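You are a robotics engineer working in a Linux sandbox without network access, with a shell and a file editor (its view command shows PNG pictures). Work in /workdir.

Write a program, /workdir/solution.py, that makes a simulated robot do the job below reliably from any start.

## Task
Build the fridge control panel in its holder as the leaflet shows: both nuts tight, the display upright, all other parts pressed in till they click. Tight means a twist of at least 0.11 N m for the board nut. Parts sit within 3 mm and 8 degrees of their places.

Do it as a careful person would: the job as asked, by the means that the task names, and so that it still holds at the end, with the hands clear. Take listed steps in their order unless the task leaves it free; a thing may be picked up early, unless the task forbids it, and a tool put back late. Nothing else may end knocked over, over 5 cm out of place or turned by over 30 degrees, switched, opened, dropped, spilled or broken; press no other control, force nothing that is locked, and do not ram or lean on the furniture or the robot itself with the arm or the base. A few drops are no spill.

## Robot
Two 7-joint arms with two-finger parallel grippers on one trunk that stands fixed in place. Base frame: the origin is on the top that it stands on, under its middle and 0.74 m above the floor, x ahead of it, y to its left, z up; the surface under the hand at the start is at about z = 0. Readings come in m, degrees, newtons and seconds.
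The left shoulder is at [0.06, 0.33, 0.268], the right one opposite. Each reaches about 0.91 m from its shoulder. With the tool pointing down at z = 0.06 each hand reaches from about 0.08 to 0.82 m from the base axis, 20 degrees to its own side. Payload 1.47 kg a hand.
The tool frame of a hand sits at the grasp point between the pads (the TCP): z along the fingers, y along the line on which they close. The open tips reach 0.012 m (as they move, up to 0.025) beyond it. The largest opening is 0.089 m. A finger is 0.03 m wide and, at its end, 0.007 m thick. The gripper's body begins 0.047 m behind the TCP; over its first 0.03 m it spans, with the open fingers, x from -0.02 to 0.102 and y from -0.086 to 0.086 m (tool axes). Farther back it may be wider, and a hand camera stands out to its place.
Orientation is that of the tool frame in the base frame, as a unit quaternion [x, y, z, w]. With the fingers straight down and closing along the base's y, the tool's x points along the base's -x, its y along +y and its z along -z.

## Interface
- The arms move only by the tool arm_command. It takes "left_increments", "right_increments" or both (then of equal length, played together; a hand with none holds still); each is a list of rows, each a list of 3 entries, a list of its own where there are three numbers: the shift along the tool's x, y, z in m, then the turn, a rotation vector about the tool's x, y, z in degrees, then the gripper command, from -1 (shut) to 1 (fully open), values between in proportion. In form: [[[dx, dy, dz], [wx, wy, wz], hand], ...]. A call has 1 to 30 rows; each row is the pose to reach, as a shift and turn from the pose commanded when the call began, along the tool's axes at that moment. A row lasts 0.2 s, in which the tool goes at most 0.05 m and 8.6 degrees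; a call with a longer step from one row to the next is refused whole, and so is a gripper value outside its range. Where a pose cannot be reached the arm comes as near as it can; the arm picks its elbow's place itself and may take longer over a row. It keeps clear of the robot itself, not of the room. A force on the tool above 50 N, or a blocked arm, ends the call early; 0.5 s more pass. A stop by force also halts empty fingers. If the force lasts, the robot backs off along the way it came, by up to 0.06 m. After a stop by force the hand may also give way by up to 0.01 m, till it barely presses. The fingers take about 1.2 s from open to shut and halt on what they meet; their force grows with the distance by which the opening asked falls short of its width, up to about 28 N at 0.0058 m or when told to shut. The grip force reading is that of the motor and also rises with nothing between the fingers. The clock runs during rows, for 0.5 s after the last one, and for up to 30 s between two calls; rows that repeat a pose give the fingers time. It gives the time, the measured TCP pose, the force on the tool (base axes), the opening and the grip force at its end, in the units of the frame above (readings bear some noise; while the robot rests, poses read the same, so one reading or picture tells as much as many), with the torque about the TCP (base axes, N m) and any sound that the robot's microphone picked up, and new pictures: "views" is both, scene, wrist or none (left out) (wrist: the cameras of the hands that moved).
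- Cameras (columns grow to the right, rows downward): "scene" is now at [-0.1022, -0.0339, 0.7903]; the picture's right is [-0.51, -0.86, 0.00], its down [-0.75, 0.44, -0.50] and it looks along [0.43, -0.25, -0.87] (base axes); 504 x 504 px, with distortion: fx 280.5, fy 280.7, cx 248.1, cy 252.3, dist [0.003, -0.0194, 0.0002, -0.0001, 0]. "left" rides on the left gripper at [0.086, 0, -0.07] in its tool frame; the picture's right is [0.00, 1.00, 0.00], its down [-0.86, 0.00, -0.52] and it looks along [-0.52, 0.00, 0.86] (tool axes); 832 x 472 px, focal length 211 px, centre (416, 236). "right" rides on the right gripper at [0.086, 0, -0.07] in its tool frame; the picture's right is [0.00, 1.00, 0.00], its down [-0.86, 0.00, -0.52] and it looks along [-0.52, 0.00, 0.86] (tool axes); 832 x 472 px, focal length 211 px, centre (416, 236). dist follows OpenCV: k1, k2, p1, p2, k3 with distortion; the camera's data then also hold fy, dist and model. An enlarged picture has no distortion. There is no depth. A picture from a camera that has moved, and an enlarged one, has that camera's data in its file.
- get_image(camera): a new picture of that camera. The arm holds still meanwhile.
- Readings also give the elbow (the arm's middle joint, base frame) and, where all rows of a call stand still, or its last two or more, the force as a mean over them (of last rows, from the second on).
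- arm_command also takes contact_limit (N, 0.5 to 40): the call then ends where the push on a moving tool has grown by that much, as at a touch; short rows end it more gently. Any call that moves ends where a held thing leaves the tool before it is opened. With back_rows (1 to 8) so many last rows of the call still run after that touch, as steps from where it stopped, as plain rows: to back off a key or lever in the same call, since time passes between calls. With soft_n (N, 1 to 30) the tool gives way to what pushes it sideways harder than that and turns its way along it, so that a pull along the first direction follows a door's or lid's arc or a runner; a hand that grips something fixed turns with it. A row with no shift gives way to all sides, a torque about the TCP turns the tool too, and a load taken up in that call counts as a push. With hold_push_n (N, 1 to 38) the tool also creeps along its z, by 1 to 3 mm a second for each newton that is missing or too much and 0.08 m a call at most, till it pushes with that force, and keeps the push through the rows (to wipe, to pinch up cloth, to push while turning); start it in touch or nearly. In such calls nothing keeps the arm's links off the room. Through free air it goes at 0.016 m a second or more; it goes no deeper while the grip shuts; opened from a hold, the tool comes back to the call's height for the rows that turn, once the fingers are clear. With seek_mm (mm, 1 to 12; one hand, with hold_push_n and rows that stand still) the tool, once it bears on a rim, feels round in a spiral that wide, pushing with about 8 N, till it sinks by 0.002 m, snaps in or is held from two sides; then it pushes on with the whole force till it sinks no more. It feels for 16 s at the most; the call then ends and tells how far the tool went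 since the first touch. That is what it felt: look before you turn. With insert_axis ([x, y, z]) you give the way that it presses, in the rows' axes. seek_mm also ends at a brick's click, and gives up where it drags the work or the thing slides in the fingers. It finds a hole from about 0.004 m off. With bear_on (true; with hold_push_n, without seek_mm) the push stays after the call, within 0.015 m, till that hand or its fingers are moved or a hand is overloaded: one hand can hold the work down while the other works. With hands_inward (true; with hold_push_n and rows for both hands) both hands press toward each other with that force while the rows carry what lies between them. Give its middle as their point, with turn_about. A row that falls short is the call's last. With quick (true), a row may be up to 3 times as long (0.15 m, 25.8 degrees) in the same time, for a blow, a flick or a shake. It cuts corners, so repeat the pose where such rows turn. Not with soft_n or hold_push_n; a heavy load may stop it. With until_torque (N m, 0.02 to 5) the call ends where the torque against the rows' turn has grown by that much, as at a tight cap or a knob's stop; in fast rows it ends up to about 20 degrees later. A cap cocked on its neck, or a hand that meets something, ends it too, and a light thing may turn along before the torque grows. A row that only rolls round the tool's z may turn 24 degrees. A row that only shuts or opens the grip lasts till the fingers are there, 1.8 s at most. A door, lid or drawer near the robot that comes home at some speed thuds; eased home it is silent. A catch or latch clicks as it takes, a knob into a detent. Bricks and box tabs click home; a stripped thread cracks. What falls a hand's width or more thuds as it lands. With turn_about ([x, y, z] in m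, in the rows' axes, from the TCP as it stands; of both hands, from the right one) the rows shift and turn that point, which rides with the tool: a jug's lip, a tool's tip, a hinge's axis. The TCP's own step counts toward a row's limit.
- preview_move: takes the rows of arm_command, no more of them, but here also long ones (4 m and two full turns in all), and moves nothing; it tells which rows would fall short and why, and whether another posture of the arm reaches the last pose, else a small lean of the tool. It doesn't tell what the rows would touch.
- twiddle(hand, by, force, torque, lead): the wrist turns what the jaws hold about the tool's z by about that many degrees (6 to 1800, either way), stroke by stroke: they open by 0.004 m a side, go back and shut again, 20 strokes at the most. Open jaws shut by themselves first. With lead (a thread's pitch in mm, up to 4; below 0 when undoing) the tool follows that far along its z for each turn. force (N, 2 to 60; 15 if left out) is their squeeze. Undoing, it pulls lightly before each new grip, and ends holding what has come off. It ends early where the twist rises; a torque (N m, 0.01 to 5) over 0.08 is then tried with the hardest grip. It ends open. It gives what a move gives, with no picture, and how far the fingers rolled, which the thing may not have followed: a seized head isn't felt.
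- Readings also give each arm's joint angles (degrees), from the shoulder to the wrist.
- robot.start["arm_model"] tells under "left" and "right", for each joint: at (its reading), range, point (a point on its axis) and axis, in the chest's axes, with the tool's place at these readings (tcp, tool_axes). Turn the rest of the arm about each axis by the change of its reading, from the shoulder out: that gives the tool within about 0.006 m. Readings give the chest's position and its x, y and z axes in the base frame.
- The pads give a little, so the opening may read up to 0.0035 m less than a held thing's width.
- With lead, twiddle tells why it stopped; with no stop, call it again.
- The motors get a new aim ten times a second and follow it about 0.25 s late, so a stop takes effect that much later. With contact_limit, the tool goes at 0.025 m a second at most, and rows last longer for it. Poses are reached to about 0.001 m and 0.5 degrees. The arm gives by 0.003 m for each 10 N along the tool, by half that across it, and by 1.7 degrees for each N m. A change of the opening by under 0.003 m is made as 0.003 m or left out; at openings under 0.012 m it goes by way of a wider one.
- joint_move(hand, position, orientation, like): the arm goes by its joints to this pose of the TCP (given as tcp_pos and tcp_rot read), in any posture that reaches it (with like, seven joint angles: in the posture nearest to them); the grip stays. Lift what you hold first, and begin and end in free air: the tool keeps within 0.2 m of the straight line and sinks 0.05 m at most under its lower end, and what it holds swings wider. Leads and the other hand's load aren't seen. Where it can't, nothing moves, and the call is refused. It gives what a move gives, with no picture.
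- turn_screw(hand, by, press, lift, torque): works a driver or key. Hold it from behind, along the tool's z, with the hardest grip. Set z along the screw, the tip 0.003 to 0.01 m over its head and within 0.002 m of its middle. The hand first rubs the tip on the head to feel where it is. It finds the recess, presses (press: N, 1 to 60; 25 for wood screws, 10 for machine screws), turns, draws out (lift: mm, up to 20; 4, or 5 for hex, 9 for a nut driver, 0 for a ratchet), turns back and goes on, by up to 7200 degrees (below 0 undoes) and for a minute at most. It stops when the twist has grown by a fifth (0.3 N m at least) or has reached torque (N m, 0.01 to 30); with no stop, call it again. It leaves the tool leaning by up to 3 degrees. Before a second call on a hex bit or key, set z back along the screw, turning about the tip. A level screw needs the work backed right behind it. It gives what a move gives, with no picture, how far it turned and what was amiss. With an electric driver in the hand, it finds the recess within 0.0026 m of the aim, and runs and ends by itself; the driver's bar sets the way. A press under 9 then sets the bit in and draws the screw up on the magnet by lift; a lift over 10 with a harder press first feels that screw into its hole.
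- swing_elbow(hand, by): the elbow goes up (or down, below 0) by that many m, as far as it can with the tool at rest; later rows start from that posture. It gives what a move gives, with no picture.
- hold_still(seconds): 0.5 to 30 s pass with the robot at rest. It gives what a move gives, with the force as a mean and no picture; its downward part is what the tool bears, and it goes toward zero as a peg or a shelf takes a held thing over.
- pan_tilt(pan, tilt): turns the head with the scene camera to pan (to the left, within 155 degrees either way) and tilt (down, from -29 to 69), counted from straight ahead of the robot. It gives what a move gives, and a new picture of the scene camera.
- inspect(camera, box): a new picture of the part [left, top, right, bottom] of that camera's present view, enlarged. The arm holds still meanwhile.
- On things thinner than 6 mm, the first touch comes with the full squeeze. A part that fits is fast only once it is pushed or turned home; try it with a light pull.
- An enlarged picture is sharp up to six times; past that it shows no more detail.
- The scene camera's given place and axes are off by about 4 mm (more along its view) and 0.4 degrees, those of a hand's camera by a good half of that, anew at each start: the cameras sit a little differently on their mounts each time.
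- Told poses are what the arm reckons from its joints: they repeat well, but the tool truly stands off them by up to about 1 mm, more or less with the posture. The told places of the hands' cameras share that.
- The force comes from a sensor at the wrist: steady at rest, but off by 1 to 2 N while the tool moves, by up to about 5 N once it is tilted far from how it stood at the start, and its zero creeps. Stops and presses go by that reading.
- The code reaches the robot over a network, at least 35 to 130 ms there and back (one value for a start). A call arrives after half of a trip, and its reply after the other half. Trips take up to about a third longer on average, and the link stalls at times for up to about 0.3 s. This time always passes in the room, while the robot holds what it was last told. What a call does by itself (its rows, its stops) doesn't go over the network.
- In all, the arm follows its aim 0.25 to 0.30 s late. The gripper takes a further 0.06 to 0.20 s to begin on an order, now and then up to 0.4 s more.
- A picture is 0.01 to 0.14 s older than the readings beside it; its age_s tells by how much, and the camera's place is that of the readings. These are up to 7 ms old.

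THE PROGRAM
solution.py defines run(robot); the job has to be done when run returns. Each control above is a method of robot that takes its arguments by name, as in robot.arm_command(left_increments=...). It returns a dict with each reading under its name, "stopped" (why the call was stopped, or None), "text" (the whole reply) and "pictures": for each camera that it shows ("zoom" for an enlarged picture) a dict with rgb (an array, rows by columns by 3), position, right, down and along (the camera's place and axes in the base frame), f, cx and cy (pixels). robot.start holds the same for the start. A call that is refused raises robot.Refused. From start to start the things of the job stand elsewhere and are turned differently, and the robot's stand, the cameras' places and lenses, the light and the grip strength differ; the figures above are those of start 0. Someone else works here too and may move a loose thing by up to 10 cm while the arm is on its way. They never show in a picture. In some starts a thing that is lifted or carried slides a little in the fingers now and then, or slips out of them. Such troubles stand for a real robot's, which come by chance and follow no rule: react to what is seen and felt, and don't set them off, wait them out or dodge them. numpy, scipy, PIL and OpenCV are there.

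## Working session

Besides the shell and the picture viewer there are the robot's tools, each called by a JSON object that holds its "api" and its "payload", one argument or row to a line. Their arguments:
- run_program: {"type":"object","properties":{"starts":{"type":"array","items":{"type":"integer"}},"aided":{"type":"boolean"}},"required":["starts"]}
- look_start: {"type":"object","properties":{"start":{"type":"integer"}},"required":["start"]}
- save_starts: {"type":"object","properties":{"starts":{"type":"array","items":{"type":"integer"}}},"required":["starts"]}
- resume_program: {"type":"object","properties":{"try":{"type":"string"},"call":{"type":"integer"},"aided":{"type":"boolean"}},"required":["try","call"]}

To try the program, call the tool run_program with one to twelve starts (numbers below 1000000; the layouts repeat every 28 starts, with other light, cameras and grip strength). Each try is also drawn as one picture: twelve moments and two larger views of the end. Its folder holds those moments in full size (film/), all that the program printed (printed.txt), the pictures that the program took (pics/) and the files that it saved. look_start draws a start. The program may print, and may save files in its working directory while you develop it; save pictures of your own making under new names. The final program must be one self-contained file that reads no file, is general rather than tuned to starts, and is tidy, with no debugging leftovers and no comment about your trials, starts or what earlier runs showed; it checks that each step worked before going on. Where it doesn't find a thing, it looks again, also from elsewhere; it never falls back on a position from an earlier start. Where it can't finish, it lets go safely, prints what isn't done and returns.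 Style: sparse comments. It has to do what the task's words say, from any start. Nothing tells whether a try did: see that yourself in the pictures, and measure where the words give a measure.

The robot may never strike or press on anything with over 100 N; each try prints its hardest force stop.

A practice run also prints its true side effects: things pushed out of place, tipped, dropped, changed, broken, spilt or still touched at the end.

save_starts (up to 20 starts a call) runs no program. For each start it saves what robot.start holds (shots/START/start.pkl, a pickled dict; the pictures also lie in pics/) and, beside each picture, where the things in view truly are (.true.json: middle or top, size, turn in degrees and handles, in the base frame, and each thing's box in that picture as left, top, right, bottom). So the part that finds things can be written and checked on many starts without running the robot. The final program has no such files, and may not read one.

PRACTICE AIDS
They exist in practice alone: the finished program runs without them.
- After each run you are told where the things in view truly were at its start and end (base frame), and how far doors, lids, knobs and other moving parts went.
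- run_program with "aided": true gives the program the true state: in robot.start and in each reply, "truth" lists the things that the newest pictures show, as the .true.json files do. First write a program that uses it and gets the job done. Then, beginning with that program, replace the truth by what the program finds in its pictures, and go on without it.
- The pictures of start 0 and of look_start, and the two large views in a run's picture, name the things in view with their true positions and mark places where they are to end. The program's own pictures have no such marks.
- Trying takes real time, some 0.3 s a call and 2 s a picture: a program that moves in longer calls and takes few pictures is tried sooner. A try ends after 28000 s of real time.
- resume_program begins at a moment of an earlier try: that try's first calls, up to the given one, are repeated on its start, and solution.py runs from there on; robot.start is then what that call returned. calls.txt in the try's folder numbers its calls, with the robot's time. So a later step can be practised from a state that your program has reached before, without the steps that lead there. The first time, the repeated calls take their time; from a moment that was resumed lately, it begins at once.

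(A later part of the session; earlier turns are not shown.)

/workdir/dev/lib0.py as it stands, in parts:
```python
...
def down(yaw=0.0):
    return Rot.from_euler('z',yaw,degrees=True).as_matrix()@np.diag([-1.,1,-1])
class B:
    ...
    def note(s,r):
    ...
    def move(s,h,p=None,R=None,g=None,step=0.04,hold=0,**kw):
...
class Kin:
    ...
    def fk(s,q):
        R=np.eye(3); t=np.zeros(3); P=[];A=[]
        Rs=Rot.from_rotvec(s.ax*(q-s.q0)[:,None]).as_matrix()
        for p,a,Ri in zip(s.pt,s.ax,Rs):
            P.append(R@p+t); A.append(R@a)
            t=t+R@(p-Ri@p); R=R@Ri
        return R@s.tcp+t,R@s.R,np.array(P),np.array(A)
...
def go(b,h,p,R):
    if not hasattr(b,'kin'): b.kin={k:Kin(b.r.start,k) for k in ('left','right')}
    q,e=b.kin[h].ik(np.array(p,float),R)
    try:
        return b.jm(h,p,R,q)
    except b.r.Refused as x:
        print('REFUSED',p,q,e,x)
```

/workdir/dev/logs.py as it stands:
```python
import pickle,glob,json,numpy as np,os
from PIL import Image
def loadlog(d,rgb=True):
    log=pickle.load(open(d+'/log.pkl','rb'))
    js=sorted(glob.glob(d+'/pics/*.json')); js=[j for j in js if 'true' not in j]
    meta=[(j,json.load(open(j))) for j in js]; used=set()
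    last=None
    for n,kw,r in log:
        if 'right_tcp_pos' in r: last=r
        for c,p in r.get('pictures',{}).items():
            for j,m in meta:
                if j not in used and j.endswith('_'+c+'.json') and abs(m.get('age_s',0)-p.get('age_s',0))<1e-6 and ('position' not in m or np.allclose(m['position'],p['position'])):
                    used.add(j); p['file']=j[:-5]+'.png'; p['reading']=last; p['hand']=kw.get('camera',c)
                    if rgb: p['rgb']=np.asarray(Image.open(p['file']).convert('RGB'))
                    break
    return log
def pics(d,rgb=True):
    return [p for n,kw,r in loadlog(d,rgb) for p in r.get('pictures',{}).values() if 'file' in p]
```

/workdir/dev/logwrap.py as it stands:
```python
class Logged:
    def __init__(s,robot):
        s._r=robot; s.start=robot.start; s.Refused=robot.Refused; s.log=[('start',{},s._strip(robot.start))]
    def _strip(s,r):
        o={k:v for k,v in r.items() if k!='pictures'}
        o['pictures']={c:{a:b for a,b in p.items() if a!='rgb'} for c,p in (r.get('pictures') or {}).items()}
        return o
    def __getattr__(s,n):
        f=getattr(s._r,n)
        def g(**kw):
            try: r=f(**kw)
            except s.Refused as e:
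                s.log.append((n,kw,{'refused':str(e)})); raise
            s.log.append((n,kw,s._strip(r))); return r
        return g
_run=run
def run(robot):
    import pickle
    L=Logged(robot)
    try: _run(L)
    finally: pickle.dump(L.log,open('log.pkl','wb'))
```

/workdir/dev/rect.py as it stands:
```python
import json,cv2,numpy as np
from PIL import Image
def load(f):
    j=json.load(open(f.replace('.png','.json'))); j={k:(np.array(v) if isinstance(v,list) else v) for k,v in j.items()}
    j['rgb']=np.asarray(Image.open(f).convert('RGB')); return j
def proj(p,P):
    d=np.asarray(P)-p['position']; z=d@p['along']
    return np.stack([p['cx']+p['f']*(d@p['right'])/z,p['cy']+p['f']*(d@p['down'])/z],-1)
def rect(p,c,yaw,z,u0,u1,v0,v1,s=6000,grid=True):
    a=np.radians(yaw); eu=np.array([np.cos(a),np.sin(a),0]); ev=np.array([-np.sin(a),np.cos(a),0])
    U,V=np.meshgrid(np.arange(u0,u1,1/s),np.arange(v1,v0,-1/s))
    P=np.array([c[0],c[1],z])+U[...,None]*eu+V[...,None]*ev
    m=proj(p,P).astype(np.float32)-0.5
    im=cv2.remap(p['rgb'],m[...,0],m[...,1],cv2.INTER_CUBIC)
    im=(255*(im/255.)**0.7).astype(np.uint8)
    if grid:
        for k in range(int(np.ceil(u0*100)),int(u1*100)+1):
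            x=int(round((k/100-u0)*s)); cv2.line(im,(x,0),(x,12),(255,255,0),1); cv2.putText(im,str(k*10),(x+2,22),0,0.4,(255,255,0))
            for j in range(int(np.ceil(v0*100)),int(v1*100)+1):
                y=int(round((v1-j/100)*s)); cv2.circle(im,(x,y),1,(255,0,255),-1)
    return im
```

View /workdir/pics/a.png

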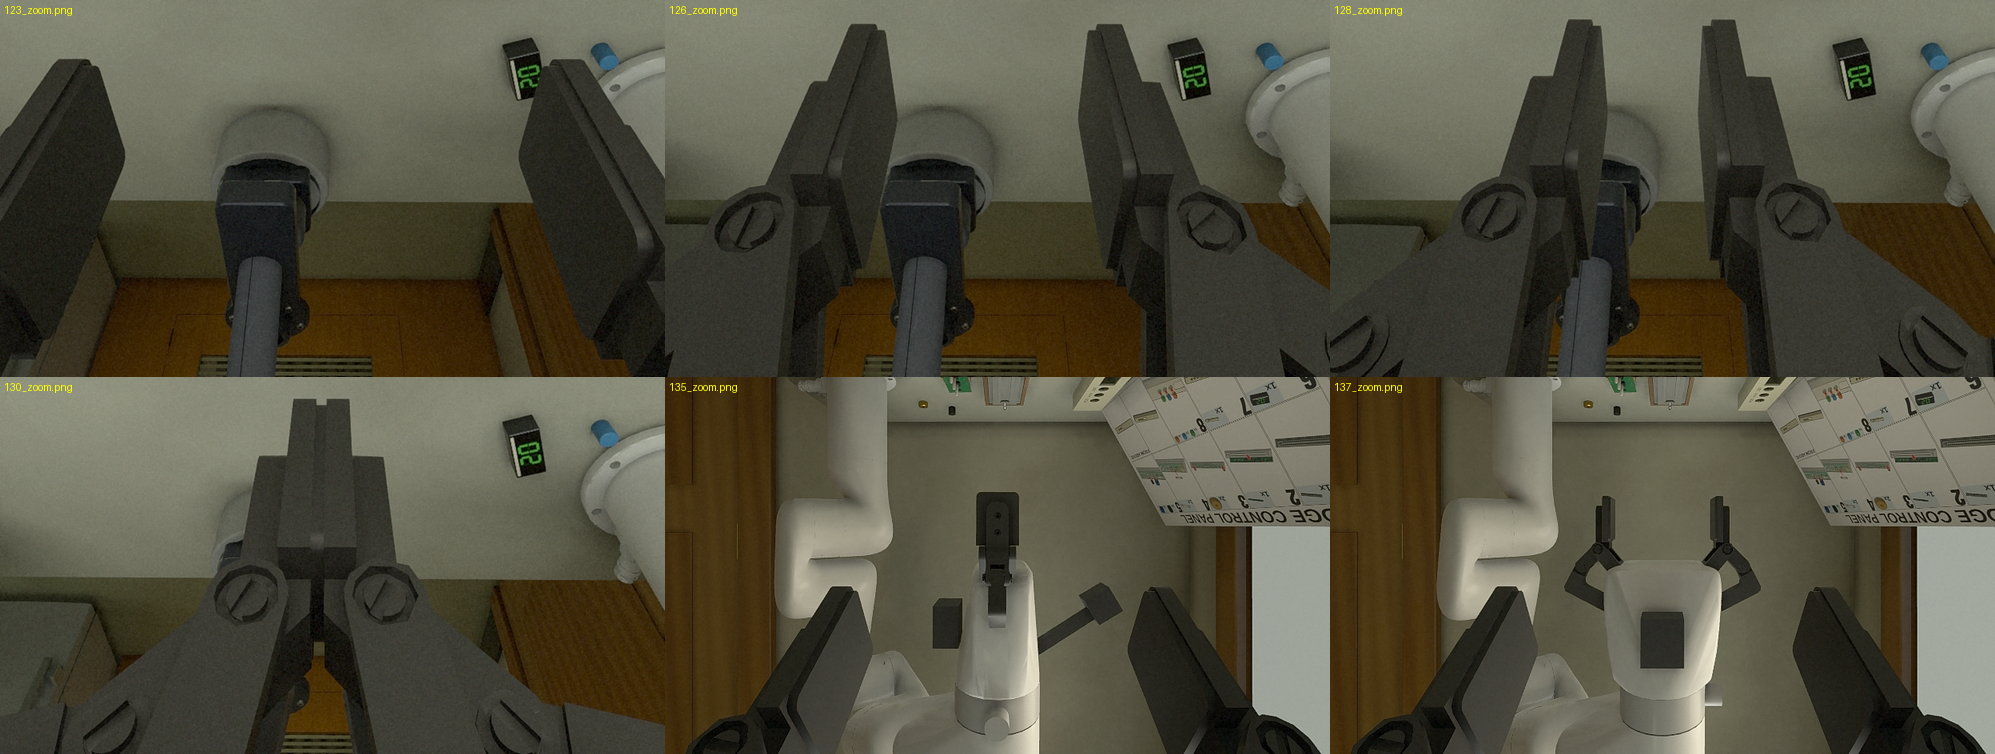

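```bash
cd /workdir; cat > dev/e3.py <<'E'
def run(robot):
    b=B(robot); h='right'
    b.move('left',[0.35,0.25,0.3],down(0))
    b.move(h,[0.40,-0.29,0.25],down(0))
    cmd=[None,None]
    def mv(p,R,g=1,hold=0,step=0.04):
        d=cmd[1].T@(np.array(p)-cmd[0]); w=Rot.from_matrix(cmd[1].T@R).as_rotvec(degrees=True)
        n=int(max(1,np.ceil(np.linalg.norm(d)/step),np.ceil(np.linalg.norm(w)/7)))
        rows=[[list(map(float,d*k/n)),list(map(float,w*k/n)),float(g)] for k in range(1,n+1)]
        b.note(robot.arm_command(right_increments=rows+[rows[-1]]*hold)); cmd[:]=np.array(p,float),R
    def jm(p,R):
        go(b,h,p,R); cmd[:]=np.array(p,float),R
    jm([0.315,-0.2,0.08],down(90))
    for ax in range(3):
        for k in range(14):
            mv(cmd[0]+np.eye(3)[ax]*0.00025,cmd[1],hold=1)
    for ax in (2,0):
        for k in range(14):
            mv(cmd[0],Rot.from_rotvec(np.eye(3)[ax]*0.1,degrees=True).as_matrix()@cmd[1],hold=1)
    for k in range(10):
        jm(np.array([0.315+0.00025*k,-0.2,0.08]),down(90+0.1*k))
E
cat dev/lib0.py dev/e3.py dev/logwrap.py > solution.py
```

```text
(no output)
```

{"api": "run_program", "payload": {
  "starts": [1]
}}

```text
start 1: the program ran to its end; ended at 89 s after 83 calls; force stops 0; side effects: none; picture: runs/007_start1/film.png
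truly, at the start (base frame, m): circuit board middle [0.106, -0.027, 0.013], turned 87.0 degrees; board nut middle [0.242, 0.005, 0.006], turned 70.0 degrees; board nut middle [0.292, -0.432, 0.006], turned -172.0 degrees; fuse middle [0.387, 0.01, 0.015], turned -90.0 degrees; relay middle [0.524, 0.032, 0.009], turned 113.0 degrees; buzzer middle [0.369, -0.16, 0.009], turned 164.0 degrees; number display middle [0.469, -0.419, 0.009], turned 106.0 degrees; panel cover middle [0.472, -0.181, 0.017], turned -92.0 degrees; orange key cap middle [0.256, -0.345, 0.008], turned -3.0 degrees; blue key cap middle [0.342, -0.396, 0.008], turned 110.0 degrees; green key cap middle [0.4, -0.407, 0.008], turned 31.0 degrees; fuse rest middle [0.388, 0.01, 0.007], turned -90.0 degrees; panel back plate middle [0.315, -0.165, 0.026], turned -90.0 degrees; board rest middle [0.174, -0.216, 0.006], turned -85.0 degrees; leaflet middle [0.633, -0.223, 0.133], turned -93.0 degrees; dishcloth middle [0.391, 0.224, 0.016], its own corners [[0.37, 0.205, 0.001], [0.388, 0.119, 0.009], [0.335, 0.232, 0.035], [0.481, 0.317, 0.001]], 32% lying open
truly, at the end (base frame, m): circuit board middle [0.106, -0.027, 0.013], turned 87.0 degrees; board nut middle [0.242, 0.005, 0.006], turned 70.0 degrees; board nut middle [0.292, -0.432, 0.006], turned -172.0 degrees; fuse middle [0.387, 0.01, 0.015], turned -90.0 degrees; relay middle [0.524, 0.032, 0.009], turned 113.0 degrees; buzzer middle [0.369, -0.16, 0.009], turned 164.0 degrees; number display middle [0.469, -0.419, 0.009], turned 106.0 degrees; panel cover middle [0.472, -0.181, 0.017], turned -92.0 degrees; orange key cap middle [0.256, -0.345, 0.008], turned -3.0 degrees; blue key cap middle [0.342, -0.396, 0.008], turned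 110.0 degrees; green key cap middle [0.4, -0.407, 0.008], turned 31.0 degrees; panel back plate middle [0.315, -0.165, 0.026], turned -90.0 degrees; board rest middle [0.174, -0.216, 0.006], turned -85.0 degrees; fuse rest middle [0.388, 0.01, 0.007], turned -90.0 degrees; dishcloth middle [0.391, 0.224, 0.016], its own corners [[0.37, 0.205, 0.001], [0.388, 0.119, 0.009], [0.335, 0.232, 0.035], [0.481, 0.317, 0.001]], 32% lying open; scouring block middle [0.265, 0.346, 0.039], turned 0.0 degrees
```

```bash
cd /workdir; python3 - <<'E'
import sys; sys.path.insert(0,'dev')
from logs import *
from scipy.spatial.transform import Rotation as Rot
np.set_printoptions(precision=2,suppress=True,linewidth=200)
L=loadlog(sorted(glob.glob('runs/*'))[-1],False)
cp=None
for i,(n,kw,r) in enumerate(L):
    if n=='joint_move': cp=np.array(kw['position']); cR=Rot.from_quat(kw['orientation']).as_matrix()
    elif n=='arm_command' and cp is not None:
        row=kw['right_increments'][-1]; cp=cp+cR@row[0]; cR=cR@Rot.from_rotvec(row[1],degrees=True).as_matrix()
    if cp is not None and 'right_tcp_pos' in r and (i<33 or i>45):
        e=lambda R:Rot.from_matrix(R@np.diag([-1,1,-1])).as_euler('zyx',degrees=True)
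        print(n[0],*(cp*1e3).round(2),'|',*(np.array(r['right_tcp_pos'])*1e3).round(1),'|',*e(cR).round(1)[::2],'|',*e(Rot.from_quat(r['right_tcp_rot']).as_matrix()).round(2)[::2],'|',*r['right_joint angles'])
E
```

```text
j 315.0 -200.0 80.0 | 314.6 -200.5 79.1 | 90.0 -0.0 | 89.84 -0.08 | 27.7 -19.9 -0.8 164.7 -0.5 35.5 117.5
a 315.25 -200.0 80.0 | 315.7 -199.9 79.6 | 90.0 -0.0 | 89.84 -0.08 | 27.6 -19.8 -0.8 164.4 -0.4 35.6 117.5
a 315.5 -200.0 80.0 | 315.5 -200.0 79.5 | 90.0 -0.0 | 89.84 -0.08 | 27.6 -19.8 -0.8 164.4 -0.4 35.6 117.5
a 315.75 -200.0 80.0 | 315.5 -200.0 79.5 | 90.0 -0.0 | 89.84 -0.08 | 27.6 -19.8 -0.8 164.4 -0.4 35.6 117.5
a 316.0 -200.0 80.0 | 315.5 -200.0 79.5 | 90.0 -0.0 | 89.84 -0.08 | 27.6 -19.8 -0.8 164.4 -0.4 35.6 117.5
a 316.25 -200.0 80.0 | 315.5 -200.0 79.5 | 90.0 -0.0 | 89.84 -0.08 | 27.6 -19.8 -0.8 164.4 -0.4 35.6 117.5
a 316.5 -200.0 80.0 | 315.5 -200.0 79.5 | 90.0 -0.0 | 89.84 -0.08 | 27.6 -19.8 -0.8 164.4 -0.4 35.6 117.5
a 316.75 -200.0 80.0 | 316.8 -200.2 79.9 | 90.0 -0.0 | 89.84 -0.08 | 27.5 -19.6 -0.8 164.3 -0.5 35.5 117.4
a 317.0 -200.0 80.0 | 316.7 -200.2 79.9 | 90.0 -0.0 | 89.84 -0.08 | 27.5 -19.6 -0.8 164.3 -0.5 35.5 117.4
a 317.25 -200.0 80.0 | 316.7 -200.2 79.9 | 90.0 -0.0 | 89.84 -0.08 | 27.5 -19.6 -0.8 164.3 -0.5 35.5 117.4
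a 317.5 -200.0 80.0 | 316.7 -200.2 79.9 | 90.0 -0.0 | 89.84 -0.08 | 27.5 -19.6 -0.8 164.3 -0.5 35.5 117.4
a 317.75 -200.0 80.0 | 316.7 -200.2 79.9 | 90.0 -0.0 | 89.84 -0.08 | 27.5 -19.6 -0.8 164.3 -0.5 35.5 117.4
a 318.0 -200.0 80.0 | 317.7 -200.4 79.9 | 90.0 -0.0 | 89.84 -0.08 | 27.5 -19.4 -0.9 164.1 -0.5 35.5 117.3
a 318.25 -200.0 80.0 | 317.6 -200.4 79.9 | 90.0 -0.0 | 89.84 -0.08 | 27.5 -19.4 -0.9 164.1 -0.5 35.5 117.3
a 318.5 -200.0 80.0 | 317.6 -200.4 79.9 | 90.0 -0.0 | 89.84 -0.08 | 27.5 -19.4 -0.9 164.1 -0.5 35.5 117.3
a 318.5 -199.75 80.0 | 318.0 -199.4 79.9 | 90.0 -0.0 | 89.84 -0.08 | 27.5 -19.2 -0.8 164.0 -0.4 35.4 117.4
a 318.5 -199.5 80.0 | 318.0 -199.4 79.8 | 90.0 -0.0 | 89.84 -0.08 | 27.5 -19.3 -0.8 164.0 -0.4 35.4 117.4
a 318.5 -199.25 80.0 | 318.0 -199.4 79.8 | 90.0 -0.0 | 89.84 -0.08 | 27.5 -19.3 -0.8 164.0 -0.4 35.4 117.4
a 318.5 -199.0 80.0 | 318.2 -198.4 79.8 | 90.0 -0.0 | 89.84 -0.08 | 27.6 -19.1 -0.7 163.9 -0.4 35.4 117.5
a 318.5 -198.75 80.0 | 318.1 -198.4 79.8 | 90.0 -0.0 | 89.84 -0.08 | 27.6 -19.1 -0.7 163.9 -0.4 35.4 117.5
a 318.5 -198.5 80.0 | 318.2 -198.4 79.8 | 90.0 -0.0 | 89.84 -0.08 | 27.6 -19.1 -0.7 163.9 -0.4 35.4 117.5
a 318.5 -198.25 80.0 | 318.2 -198.4 79.8 | 90.0 -0.0 | 89.84 -0.08 | 27.6 -19.1 -0.7 163.9 -0.4 35.4 117.5
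a 318.5 -198.0 80.0 | 317.5 -197.2 79.9 | 90.0 -0.0 | 89.84 -0.08 | 27.7 -19.1 -0.5 163.9 -0.3 35.4 117.7
a 318.5 -197.75 80.0 | 317.5 -197.2 79.9 | 90.0 -0.0 | 89.84 -0.08 | 27.7 -19.1 -0.5 163.9 -0.3 35.4 117.7
a 318.5 -197.5 80.0 | 317.6 -197.2 79.9 | 90.0 -0.0 | 89.84 -0.08 | 27.7 -19.1 -0.5 163.9 -0.3 35.4 117.7
a 318.5 -197.25 80.0 | 317.6 -196.3 79.8 | 90.0 -0.0 | 89.84 -0.08 | 27.8 -18.9 -0.4 163.8 -0.2 35.4 117.8
a 318.5 -197.0 80.0 | 317.6 -196.3 79.8 | 90.0 -0.0 | 89.84 -0.08 | 27.8 -18.9 -0.4 163.8 -0.2 35.4 117.8
a 318.5 -196.75 80.0 | 317.6 -196.3 79.8 | 90.0 -0.0 | 89.84 -0.08 | 27.8 -18.9 -0.4 163.8 -0.2 35.4 117.8
a 318.5 -196.5 80.0 | 317.6 -196.3 79.8 | 90.0 -0.0 | 89.84 -0.08 | 27.8 -18.9 -0.4 163.8 -0.2 35.4 117.8
a 318.5 -196.5 80.25 | 317.6 -196.3 79.8 | 90.0 -0.0 | 89.84 -0.08 | 27.8 -18.9 -0.4 163.8 -0.2 35.4 117.8
a 318.5 -196.5 83.5 | 317.7 -195.5 84.5 | 90.1 -0.0 | 89.84 -0.08 | 27.8 -19.8 -0.3 163.4 -0.2 36.5 117.9
a 318.5 -196.5 83.5 | 317.7 -195.5 84.4 | 90.2 -0.0 | 90.32 -0.08 | 27.9 -19.7 -0.4 163.4 -0.2 36.5 117.4
a 318.5 -196.5 83.5 | 317.7 -195.5 84.4 | 90.3 -0.0 | 90.32 -0.08 | 27.9 -19.8 -0.4 163.4 -0.2 36.5 117.4
a 318.5 -196.5 83.5 | 317.7 -195.5 84.4 | 90.4 -0.0 | 90.32 -0.08 | 27.9 -19.8 -0.4 163.4 -0.2 36.5 117.4
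a 318.5 -196.5 83.5 | 317.7 -195.5 84.4 | 90.5 -0.0 | 90.32 -0.08 | 27.9 -19.8 -0.4 163.4 -0.2 36.5 117.4
a 318.5 -196.5 83.5 | 317.7 -195.5 84.4 | 90.6 -0.0 | 90.32 -0.08 | 27.9 -19.8 -0.4 163.4 -0.2 36.5 117.4
a 318.5 -196.5 83.5 | 317.7 -195.5 84.4 | 90.7 -0.0 | 90.81 -0.08 | 28.0 -19.7 -0.5 163.4 -0.3 36.5 117.0
a 318.5 -196.5 83.5 | 317.7 -195.5 84.4 | 90.8 -0.0 | 90.81 -0.08 | 28.0 -19.7 -0.5 163.4 -0.3 36.5 117.0
a 318.5 -196.5 83.5 | 317.7 -195.5 84.4 | 90.9 -0.0 | 90.81 -0.08 | 28.0 -19.7 -0.5 163.4 -0.3 36.5 117.0
a 318.5 -196.5 83.5 | 317.7 -195.5 84.4 | 91.0 -0.0 | 90.81 -0.08 | 28.0 -19.7 -0.5 163.4 -0.3 36.5 117.0
a 318.5 -196.5 83.5 | 317.7 -195.5 84.4 | 91.1 -0.0 | 90.81 -0.08 | 28.0 -19.7 -0.5 163.4 -0.3 36.5 117.0
a 318.5 -196.5 83.5 | 317.6 -195.5 84.3 | 91.2 -0.0 | 91.3 -0.16 | 28.0 -19.7 -0.5 163.4 -0.3 36.5 116.5
a 318.5 -196.5 83.5 | 317.6 -195.5 84.3 | 91.3 -0.0 | 91.3 -0.16 | 28.0 -19.7 -0.5 163.4 -0.3 36.5 116.5
a 318.5 -196.5 83.5 | 317.6 -195.5 84.3 | 91.4 -0.0 | 91.3 -0.16 | 28.0 -19.7 -0.5 163.4 -0.3 36.5 116.5
a 318.5 -196.5 83.5 | 317.7 -195.5 84.3 | 91.4 0.1 | 91.3 -0.16 | 28.0 -19.7 -0.5 163.4 -0.3 36.5 116.5
a 318.5 -196.5 83.5 | 317.7 -195.6 84.4 | 91.4 0.2 | 91.3 0.32 | 28.1 -20.0 -0.9 163.8 0.1 36.1 115.9
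a 318.5 -196.5 83.5 | 317.6 -195.6 84.3 | 91.4 0.3 | 91.3 0.4 | 28.1 -20.0 -0.9 163.8 0.1 36.1 115.9
a 318.5 -196.5 83.5 | 317.6 -195.6 84.3 | 91.4 0.4 | 91.3 0.4 | 28.1 -20.0 -0.9 163.8 0.1 36.1 115.9
a 318.5 -196.5 83.5 | 317.6 -195.6 84.3 | 91.4 0.5 | 91.3 0.4 | 28.1 -20.0 -0.9 163.8 0.1 36.1 115.9
a 318.5 -196.5 83.5 | 317.6 -195.6 84.3 | 91.4 0.6 | 91.3 0.4 | 28.1 -20.0 -0.9 163.8 0.1 36.1 115.9
a 318.5 -196.5 83.5 | 317.7 -195.7 84.3 | 91.4 0.7 | 91.3 0.89 | 28.3 -20.2 -1.2 164.1 0.6 35.7 115.4
a 318.5 -196.5 83.5 | 317.6 -195.7 84.3 | 91.4 0.8 | 91.3 0.89 | 28.2 -20.2 -1.2 164.1 0.5 35.7 115.4
a 318.5 -196.5 83.5 | 317.6 -195.8 84.3 | 91.4 0.9 | 91.3 0.89 | 28.2 -20.2 -1.2 164.1 0.5 35.7 115.4
a 318.5 -196.5 83.5 | 317.6 -195.8 84.3 | 91.4 1.0 | 91.3 0.89 | 28.2 -20.2 -1.2 164.1 0.5 35.7 115.4
a 318.5 -196.5 83.5 | 317.6 -195.7 84.3 | 91.4 1.1 | 91.3 0.89 | 28.2 -20.2 -1.2 164.1 0.5 35.7 115.4
a 318.5 -196.5 83.5 | 317.6 -195.8 84.3 | 91.4 1.2 | 91.3 0.89 | 28.2 -20.2 -1.2 164.1 0.5 35.7 115.4
a 318.5 -196.5 83.5 | 317.6 -195.9 84.3 | 91.4 1.3 | 91.3 1.3 | 28.4 -20.5 -1.6 164.4 1.0 35.3 114.8
a 318.5 -196.5 83.5 | 317.6 -195.9 84.3 | 91.4 1.4 | 91.3 1.3 | 28.4 -20.5 -1.6 164.4 1.0 35.3 114.8
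j 315.0 -200.0 80.0 | 315.2 -199.8 79.8 | 90.0 -0.0 | 90.08 0.16 | 27.5 -19.9 -0.7 164.6 -0.1 35.3 116.9
j 315.25 -200.0 80.0 | 315.5 -199.7 80.1 | 90.1 -0.0 | 90.08 0.16 | 27.5 -20.0 -0.7 164.6 0.0 35.3 116.8
j 315.5 -200.0 80.0 | 315.4 -199.7 80.0 | 90.2 -0.0 | 90.08 0.16 | 27.5 -19.9 -0.7 164.6 0.0 35.3 116.8
j 315.75 -200.0 80.0 | 315.4 -199.7 80.0 | 90.3 -0.0 | 90.08 0.16 | 27.5 -19.9 -0.7 164.6 0.0 35.3 116.8
j 316.0 -200.0 80.0 | 316.5 -200.0 79.8 | 90.4 -0.0 | 90.65 0.24 | 27.6 -19.8 -0.9 164.5 -0.1 35.2 116.2
j 316.25 -200.0 80.0 | 316.4 -200.0 79.8 | 90.5 -0.0 | 90.65 0.24 | 27.6 -19.8 -0.9 164.5 -0.1 35.2 116.3
j 316.5 -200.0 80.0 | 316.4 -200.0 79.8 | 90.6 -0.0 | 90.65 0.24 | 27.6 -19.8 -0.9 164.5 -0.1 35.2 116.3
j 316.75 -200.0 80.0 | 316.4 -200.0 79.8 | 90.7 -0.0 | 90.65 0.24 | 27.6 -19.8 -0.9 164.5 -0.1 35.2 116.3
j 317.0 -200.0 80.0 | 316.4 -200.0 79.8 | 90.8 -0.0 | 90.65 0.24 | 27.6 -19.8 -0.9 164.5 -0.1 35.2 116.3
j 317.25 -200.0 80.0 | 317.6 -200.2 79.9 | 90.9 -0.0 | 90.97 0.24 | 27.5 -19.6 -1.0 164.3 -0.2 35.2 115.7
```

```bash
cd /workdir
cat > dev/armtest.py <<'E'
import sys,pickle; sys.path.insert(0,'dev')
from lib0 import *
import cv2
for s in (0,20):
    d=pickle.load(open(f'shots/{s}/start.pkl','rb'))
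    for h in ('left','right'):
        k=Kin(d,h); x,R,P,A=k.fk(np.zeros(7))
        if s==0 or h=='right': print(h,x-P[0],R.round(2).tolist(),(P-P[0]).round(4).tolist(),A.round(2).tolist())
S=[(0,0,0,-.25,.066),(0,0,0,-.19,.052),(0,0,0,-.13,.052),(1,0,0,-.07,.052),(1,0,0,0,.058),(1,0,.03,0,.055),
(2,0,.075,0,.05),(2,0,.08,.06,.042),(2,0,.075,.115,.045),(2,0,.035,.125,.05),(2,0,0,.135,.052),(2,0,0,.185,.048),
(3,0,0,.235,.048),(3,.03,0,.28,.052),(3,.0525,-.02,.293,.05),
(4,.0525,-.065,.293,.048),(4,.09,-.07,.25,.04),(4,.13,-.065,.2,.045),(4,.13,-.03,.19,.045),(4,.13,0,.18,.046),(4,.13,0,.13,.043),
(5,.13,0,.08,.043),(5,.13,.02,.03,.043),(5,.13,.05,-.01,.035),(5,.13,.05,-.05,.042),
(6,.13,0,-.05,.043),(6,.17,0,-.05,.045),(6,.206,0,-.04,.046),(6,.206,0,-.085,.042),(7,.206,0,-.13,.04),(7,.206,0,-.17,.045)]
ims=[]
for s in (0,9,14,25):
    d=pickle.load(open(f'shots/{s}/start.pkl','rb')); p=d['pictures']['scene']
    im=cv2.resize((255*(p['rgb']/255)**0.7).astype('uint8'),None,fx=1.9,fy=1.9,interpolation=cv2.INTER_CUBIC)
    for h in ('left','right'):
        k=Kin(d,h); x,R,P0,A0=k.fk(np.zeros(7)); q=np.radians(d[h+'_joint angles'])
        T=[np.eye(4)]
        for a,pt,qq in zip(A0,P0,q):
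            M=np.eye(4); M[:3,:3]=Rot.from_rotvec(a*qq).as_matrix(); M[:3,3]=pt-M[:3,:3]@pt; T.append(T[-1]@M)
        for l,a,b_,c,r in S:
            X=(T[l]@np.r_[P0[0]+[a,b_,c],1])[:3]; v=X-p['position']; n=v/np.linalg.norm(v); e1=np.cross(n,[0,0,1.]);e1/=np.linalg.norm(e1);e2=np.cross(n,e1)
            t=np.linspace(0,6.3,30)[:,None]; V=v+r*(np.cos(t)*e1+np.sin(t)*e2); z=V@p['along']
            uv=np.c_[p['cx']+p['f']*V@p['right']/z,p['cy']+p['f']*V@p['down']/z]*1.9
            cv2.polylines(im,[uv.astype(np.int32)],True,[(255,0,0),(0,255,0),(0,80,255),(255,255,0),(255,0,255),(0,255,255),(255,128,0),(0,0,0)][l],1)
    ims.append(im[:800])
cv2.imwrite('pics/a.png',np.vstack([np.hstack(ims[:2]),np.hstack(ims[2:])])[...,::-1])
E
python3 dev/armtest.py
```

```text
left [-0.1011 -0.      0.8823] [[-1.0, -0.0, -0.0], [0.0, -1.0, -0.0], [-0.0, -0.0, 1.0]] [[0.0, 0.0, 0.0], [0.0, 0.0, 0.0], [0.0, -0.0, 0.293], [0.0525, -0.0, 0.293], [-0.0251, -0.0, 0.6355], [-0.0251, -0.0, 0.6355], [-0.101, -0.0, 0.7325]] [[0.0, 0.0, -1.0], [-0.0, 1.0, 0.0], [0.0, 0.0, -1.0], [-0.0, 1.0, 0.0], [0.0, 0.0, -1.0], [-0.0, 1.0, 0.0], [0.0, 0.0, -1.0]]
right [-0.1011 -0.0001  0.8824] [[-1.0, -0.0, -0.0], [0.0, -1.0, 0.0], [-0.0, 0.0, 1.0]] [[0.0, 0.0, 0.0], [0.0, 0.0, 0.0], [-0.0, -0.0, 0.293], [0.0525, -0.0, 0.2931], [-0.025, -0.0, 0.6356], [-0.025, -0.0, 0.6356], [-0.101, -0.0, 0.7326]] [[0.0, 0.0, 1.0], [-0.0, 1.0, 0.0], [-0.0, 0.0, 1.0], [0.0, 1.0, -0.0], [-0.0, 0.0, 1.0], [0.0, 1.0, -0.0], [-0.0, 0.0, 1.0]]
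right [-0.1008  0.0001  0.8824] [[-1.0, 0.0, 0.0], [-0.0, -1.0, 0.0], [0.0, 0.0, 1.0]] [[0.0, 0.0, 0.0], [-0.0, 0.0, 0.0], [0.0001, 0.0, 0.293], [0.0525, 0.0, 0.293], [-0.0249, 0.0001, 0.6356], [-0.0249, 0.0001, 0.6356], [-0.1009, 0.0, 0.7326]] [[0.0, 0.0, 1.0], [-0.0, 1.0, 0.0], [0.0, -0.0, 1.0], [-0.0, 1.0, -0.0], [0.0, 0.0, 1.0], [-0.0, 1.0, -0.0], [0.0, 0.0, 1.0]]/workdir/dev/armtest.py:28: RuntimeWarning: invalid value encountered in cast
  cv2.polylines(im,[uv.astype(np.int32)],True,[(255,0,0),(0,255,0),(0,80,255),(255,255,0),(255,0,255),(0,255,255),(255,128,0),(0,0,0)][l],1)
```

View /workdir/pics/a.png

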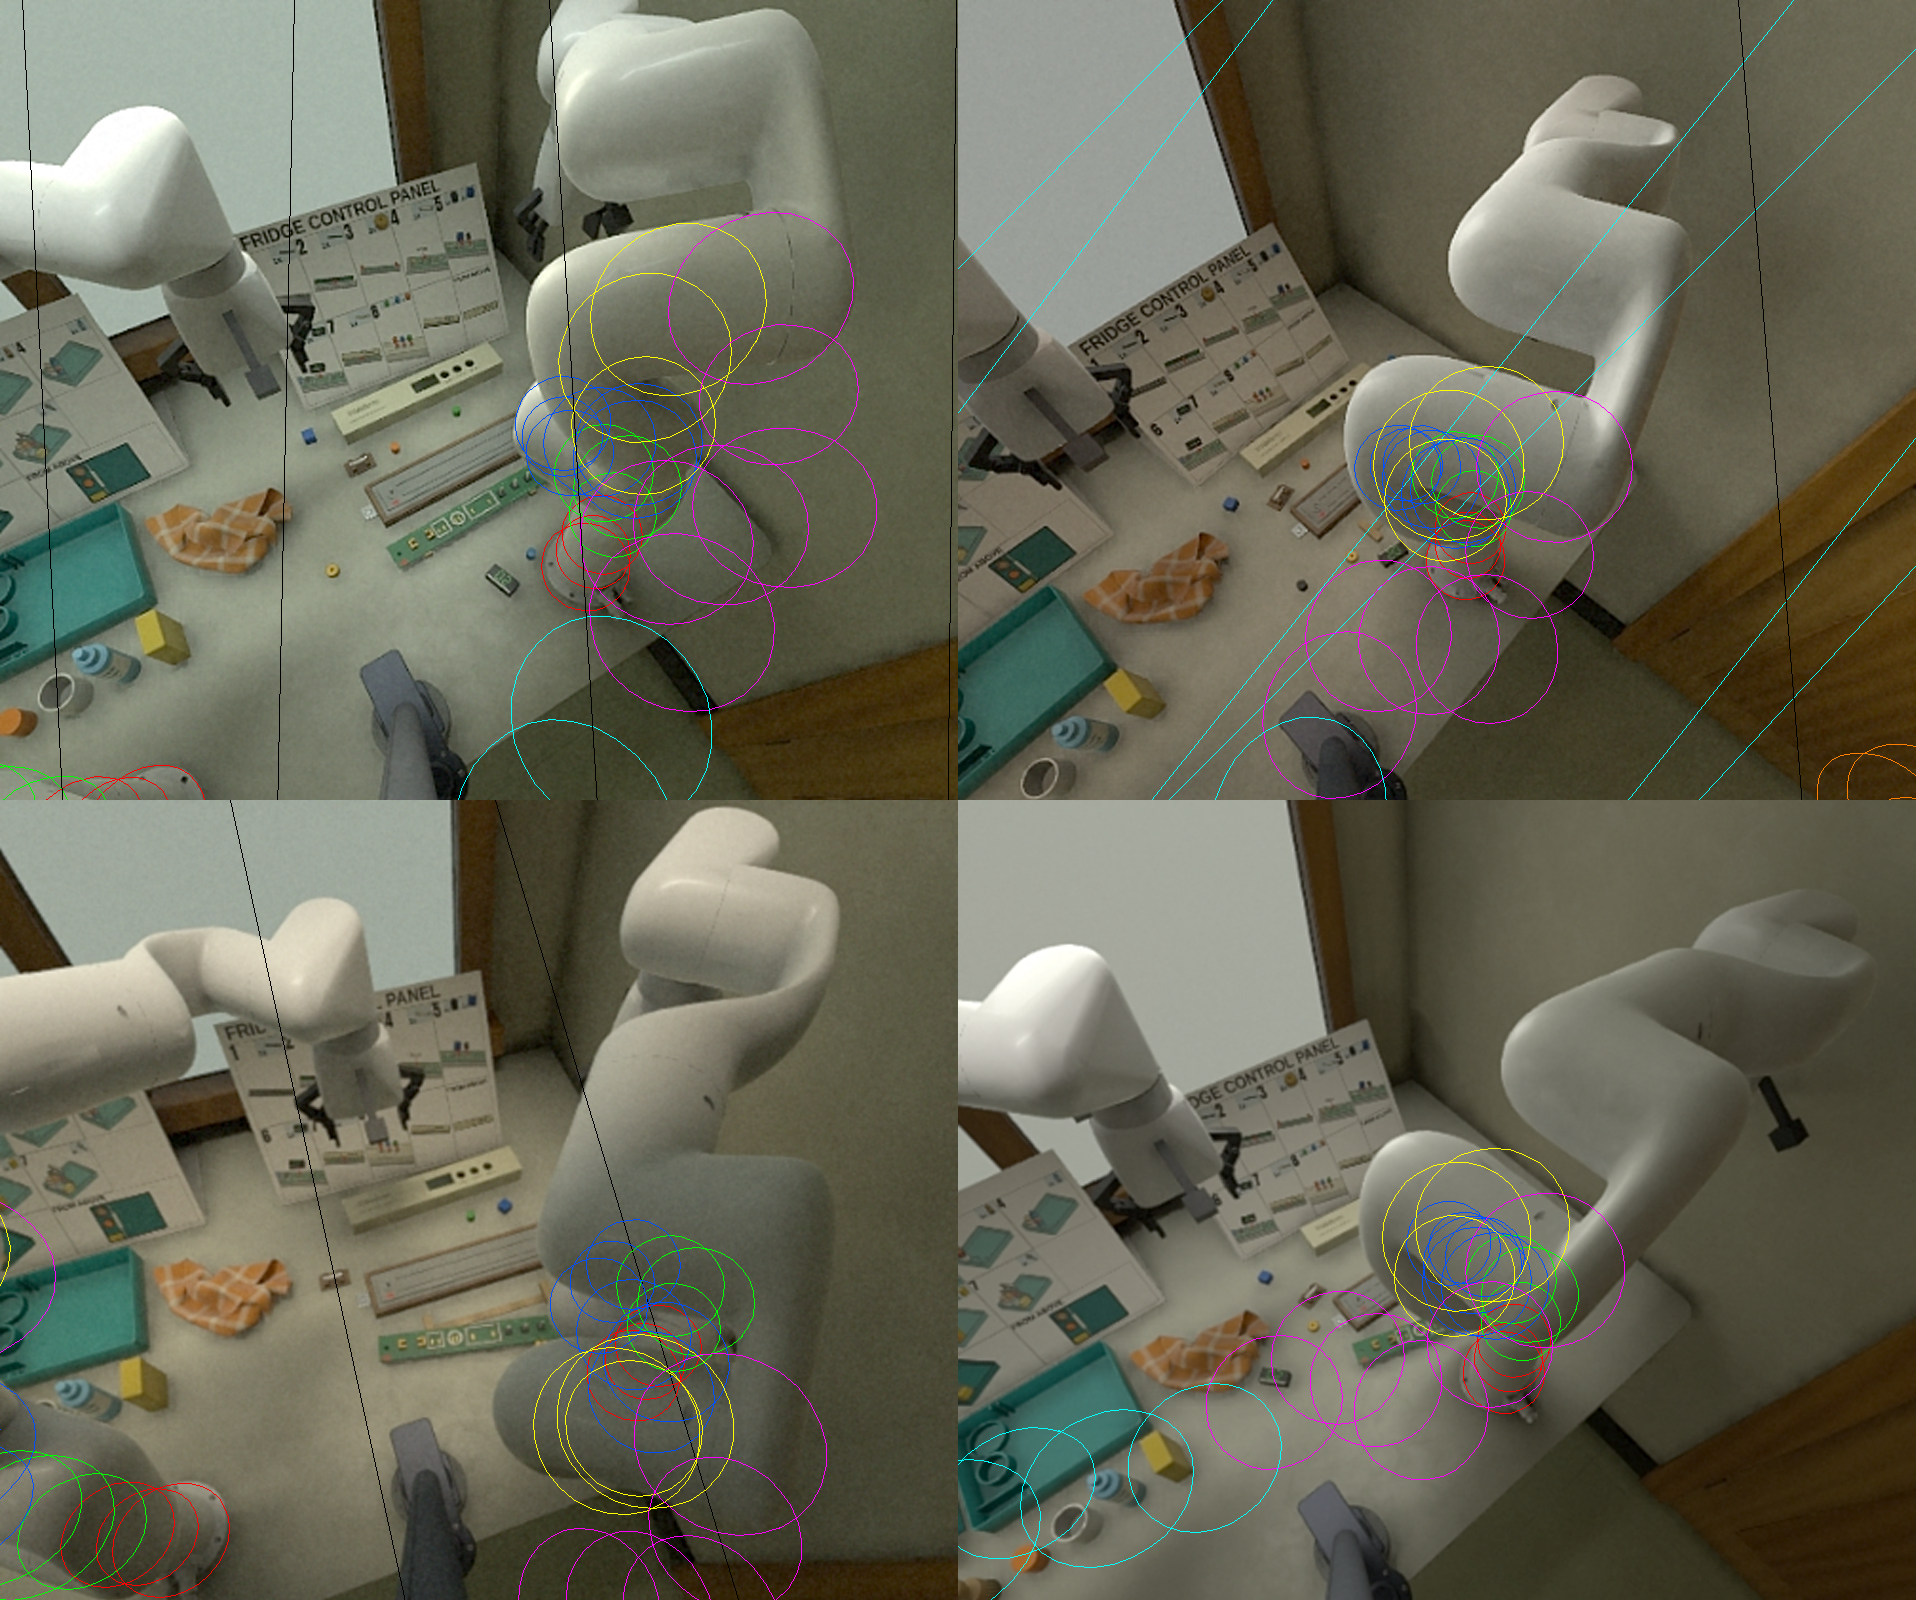

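```bash
cd /workdir; python3 - <<'E'
import re
s=open('dev/armtest.py').read()
a=s.index('S=[(0'); b=s.index('ims=[]')
new='''S=[(0,0,0,-.25,.066),(0,0,0,-.19,.052),(0,0,0,-.13,.052),(1,0,0,-.07,.052),(1,0,0,0,.058),(1,0,.04,0,.055),
(2,0,.09,0,.052),(2,0,.1,.06,.042),(2,0,.09,.12,.048),(2,0,.04,.125,.052),(2,0,0,.135,.055),(2,0,0,.185,.048),
(3,0,0,.235,.048),(3,.02,.005,.275,.052),(3,.0525,0,.293,.053),(3,.0525,-.045,.293,.05),
(4,.0525,-.085,.293,.052),(4,.02,-.095,.345,.042),(4,-.025,-.085,.4,.052),(4,-.025,-.04,.405,.05),(4,-.025,0,.405,.053),(4,-.025,0,.46,.043),
(5,-.025,0,.51,.043),(5,-.025,.02,.555,.043),(5,-.025,.05,.595,.037),(5,-.025,.05,.6355,.045),
(6,-.025,0,.6355,.045),(6,-.065,0,.6355,.047),(6,-.101,0,.615,.048),(6,-.101,0,.67,.043),(7,-.101,0,.715,.042),(7,-.101,0,.765,.05)]
'''
s=s[:a]+new+s[b:]
s=s.replace("for s in (0,20):","for s in ():").replace("fx=1.9,fy=1.9","fx=1.5,fy=1.5").replace("*1.9","*1.5").replace("im[:800]","im[:560]").replace("(0,9,14,25)","(0,23,14,25)")
open('dev/armtest.py','w').write(s)
E
python3 dev/armtest.py 2>/dev/null
```

```text
(no output)
```

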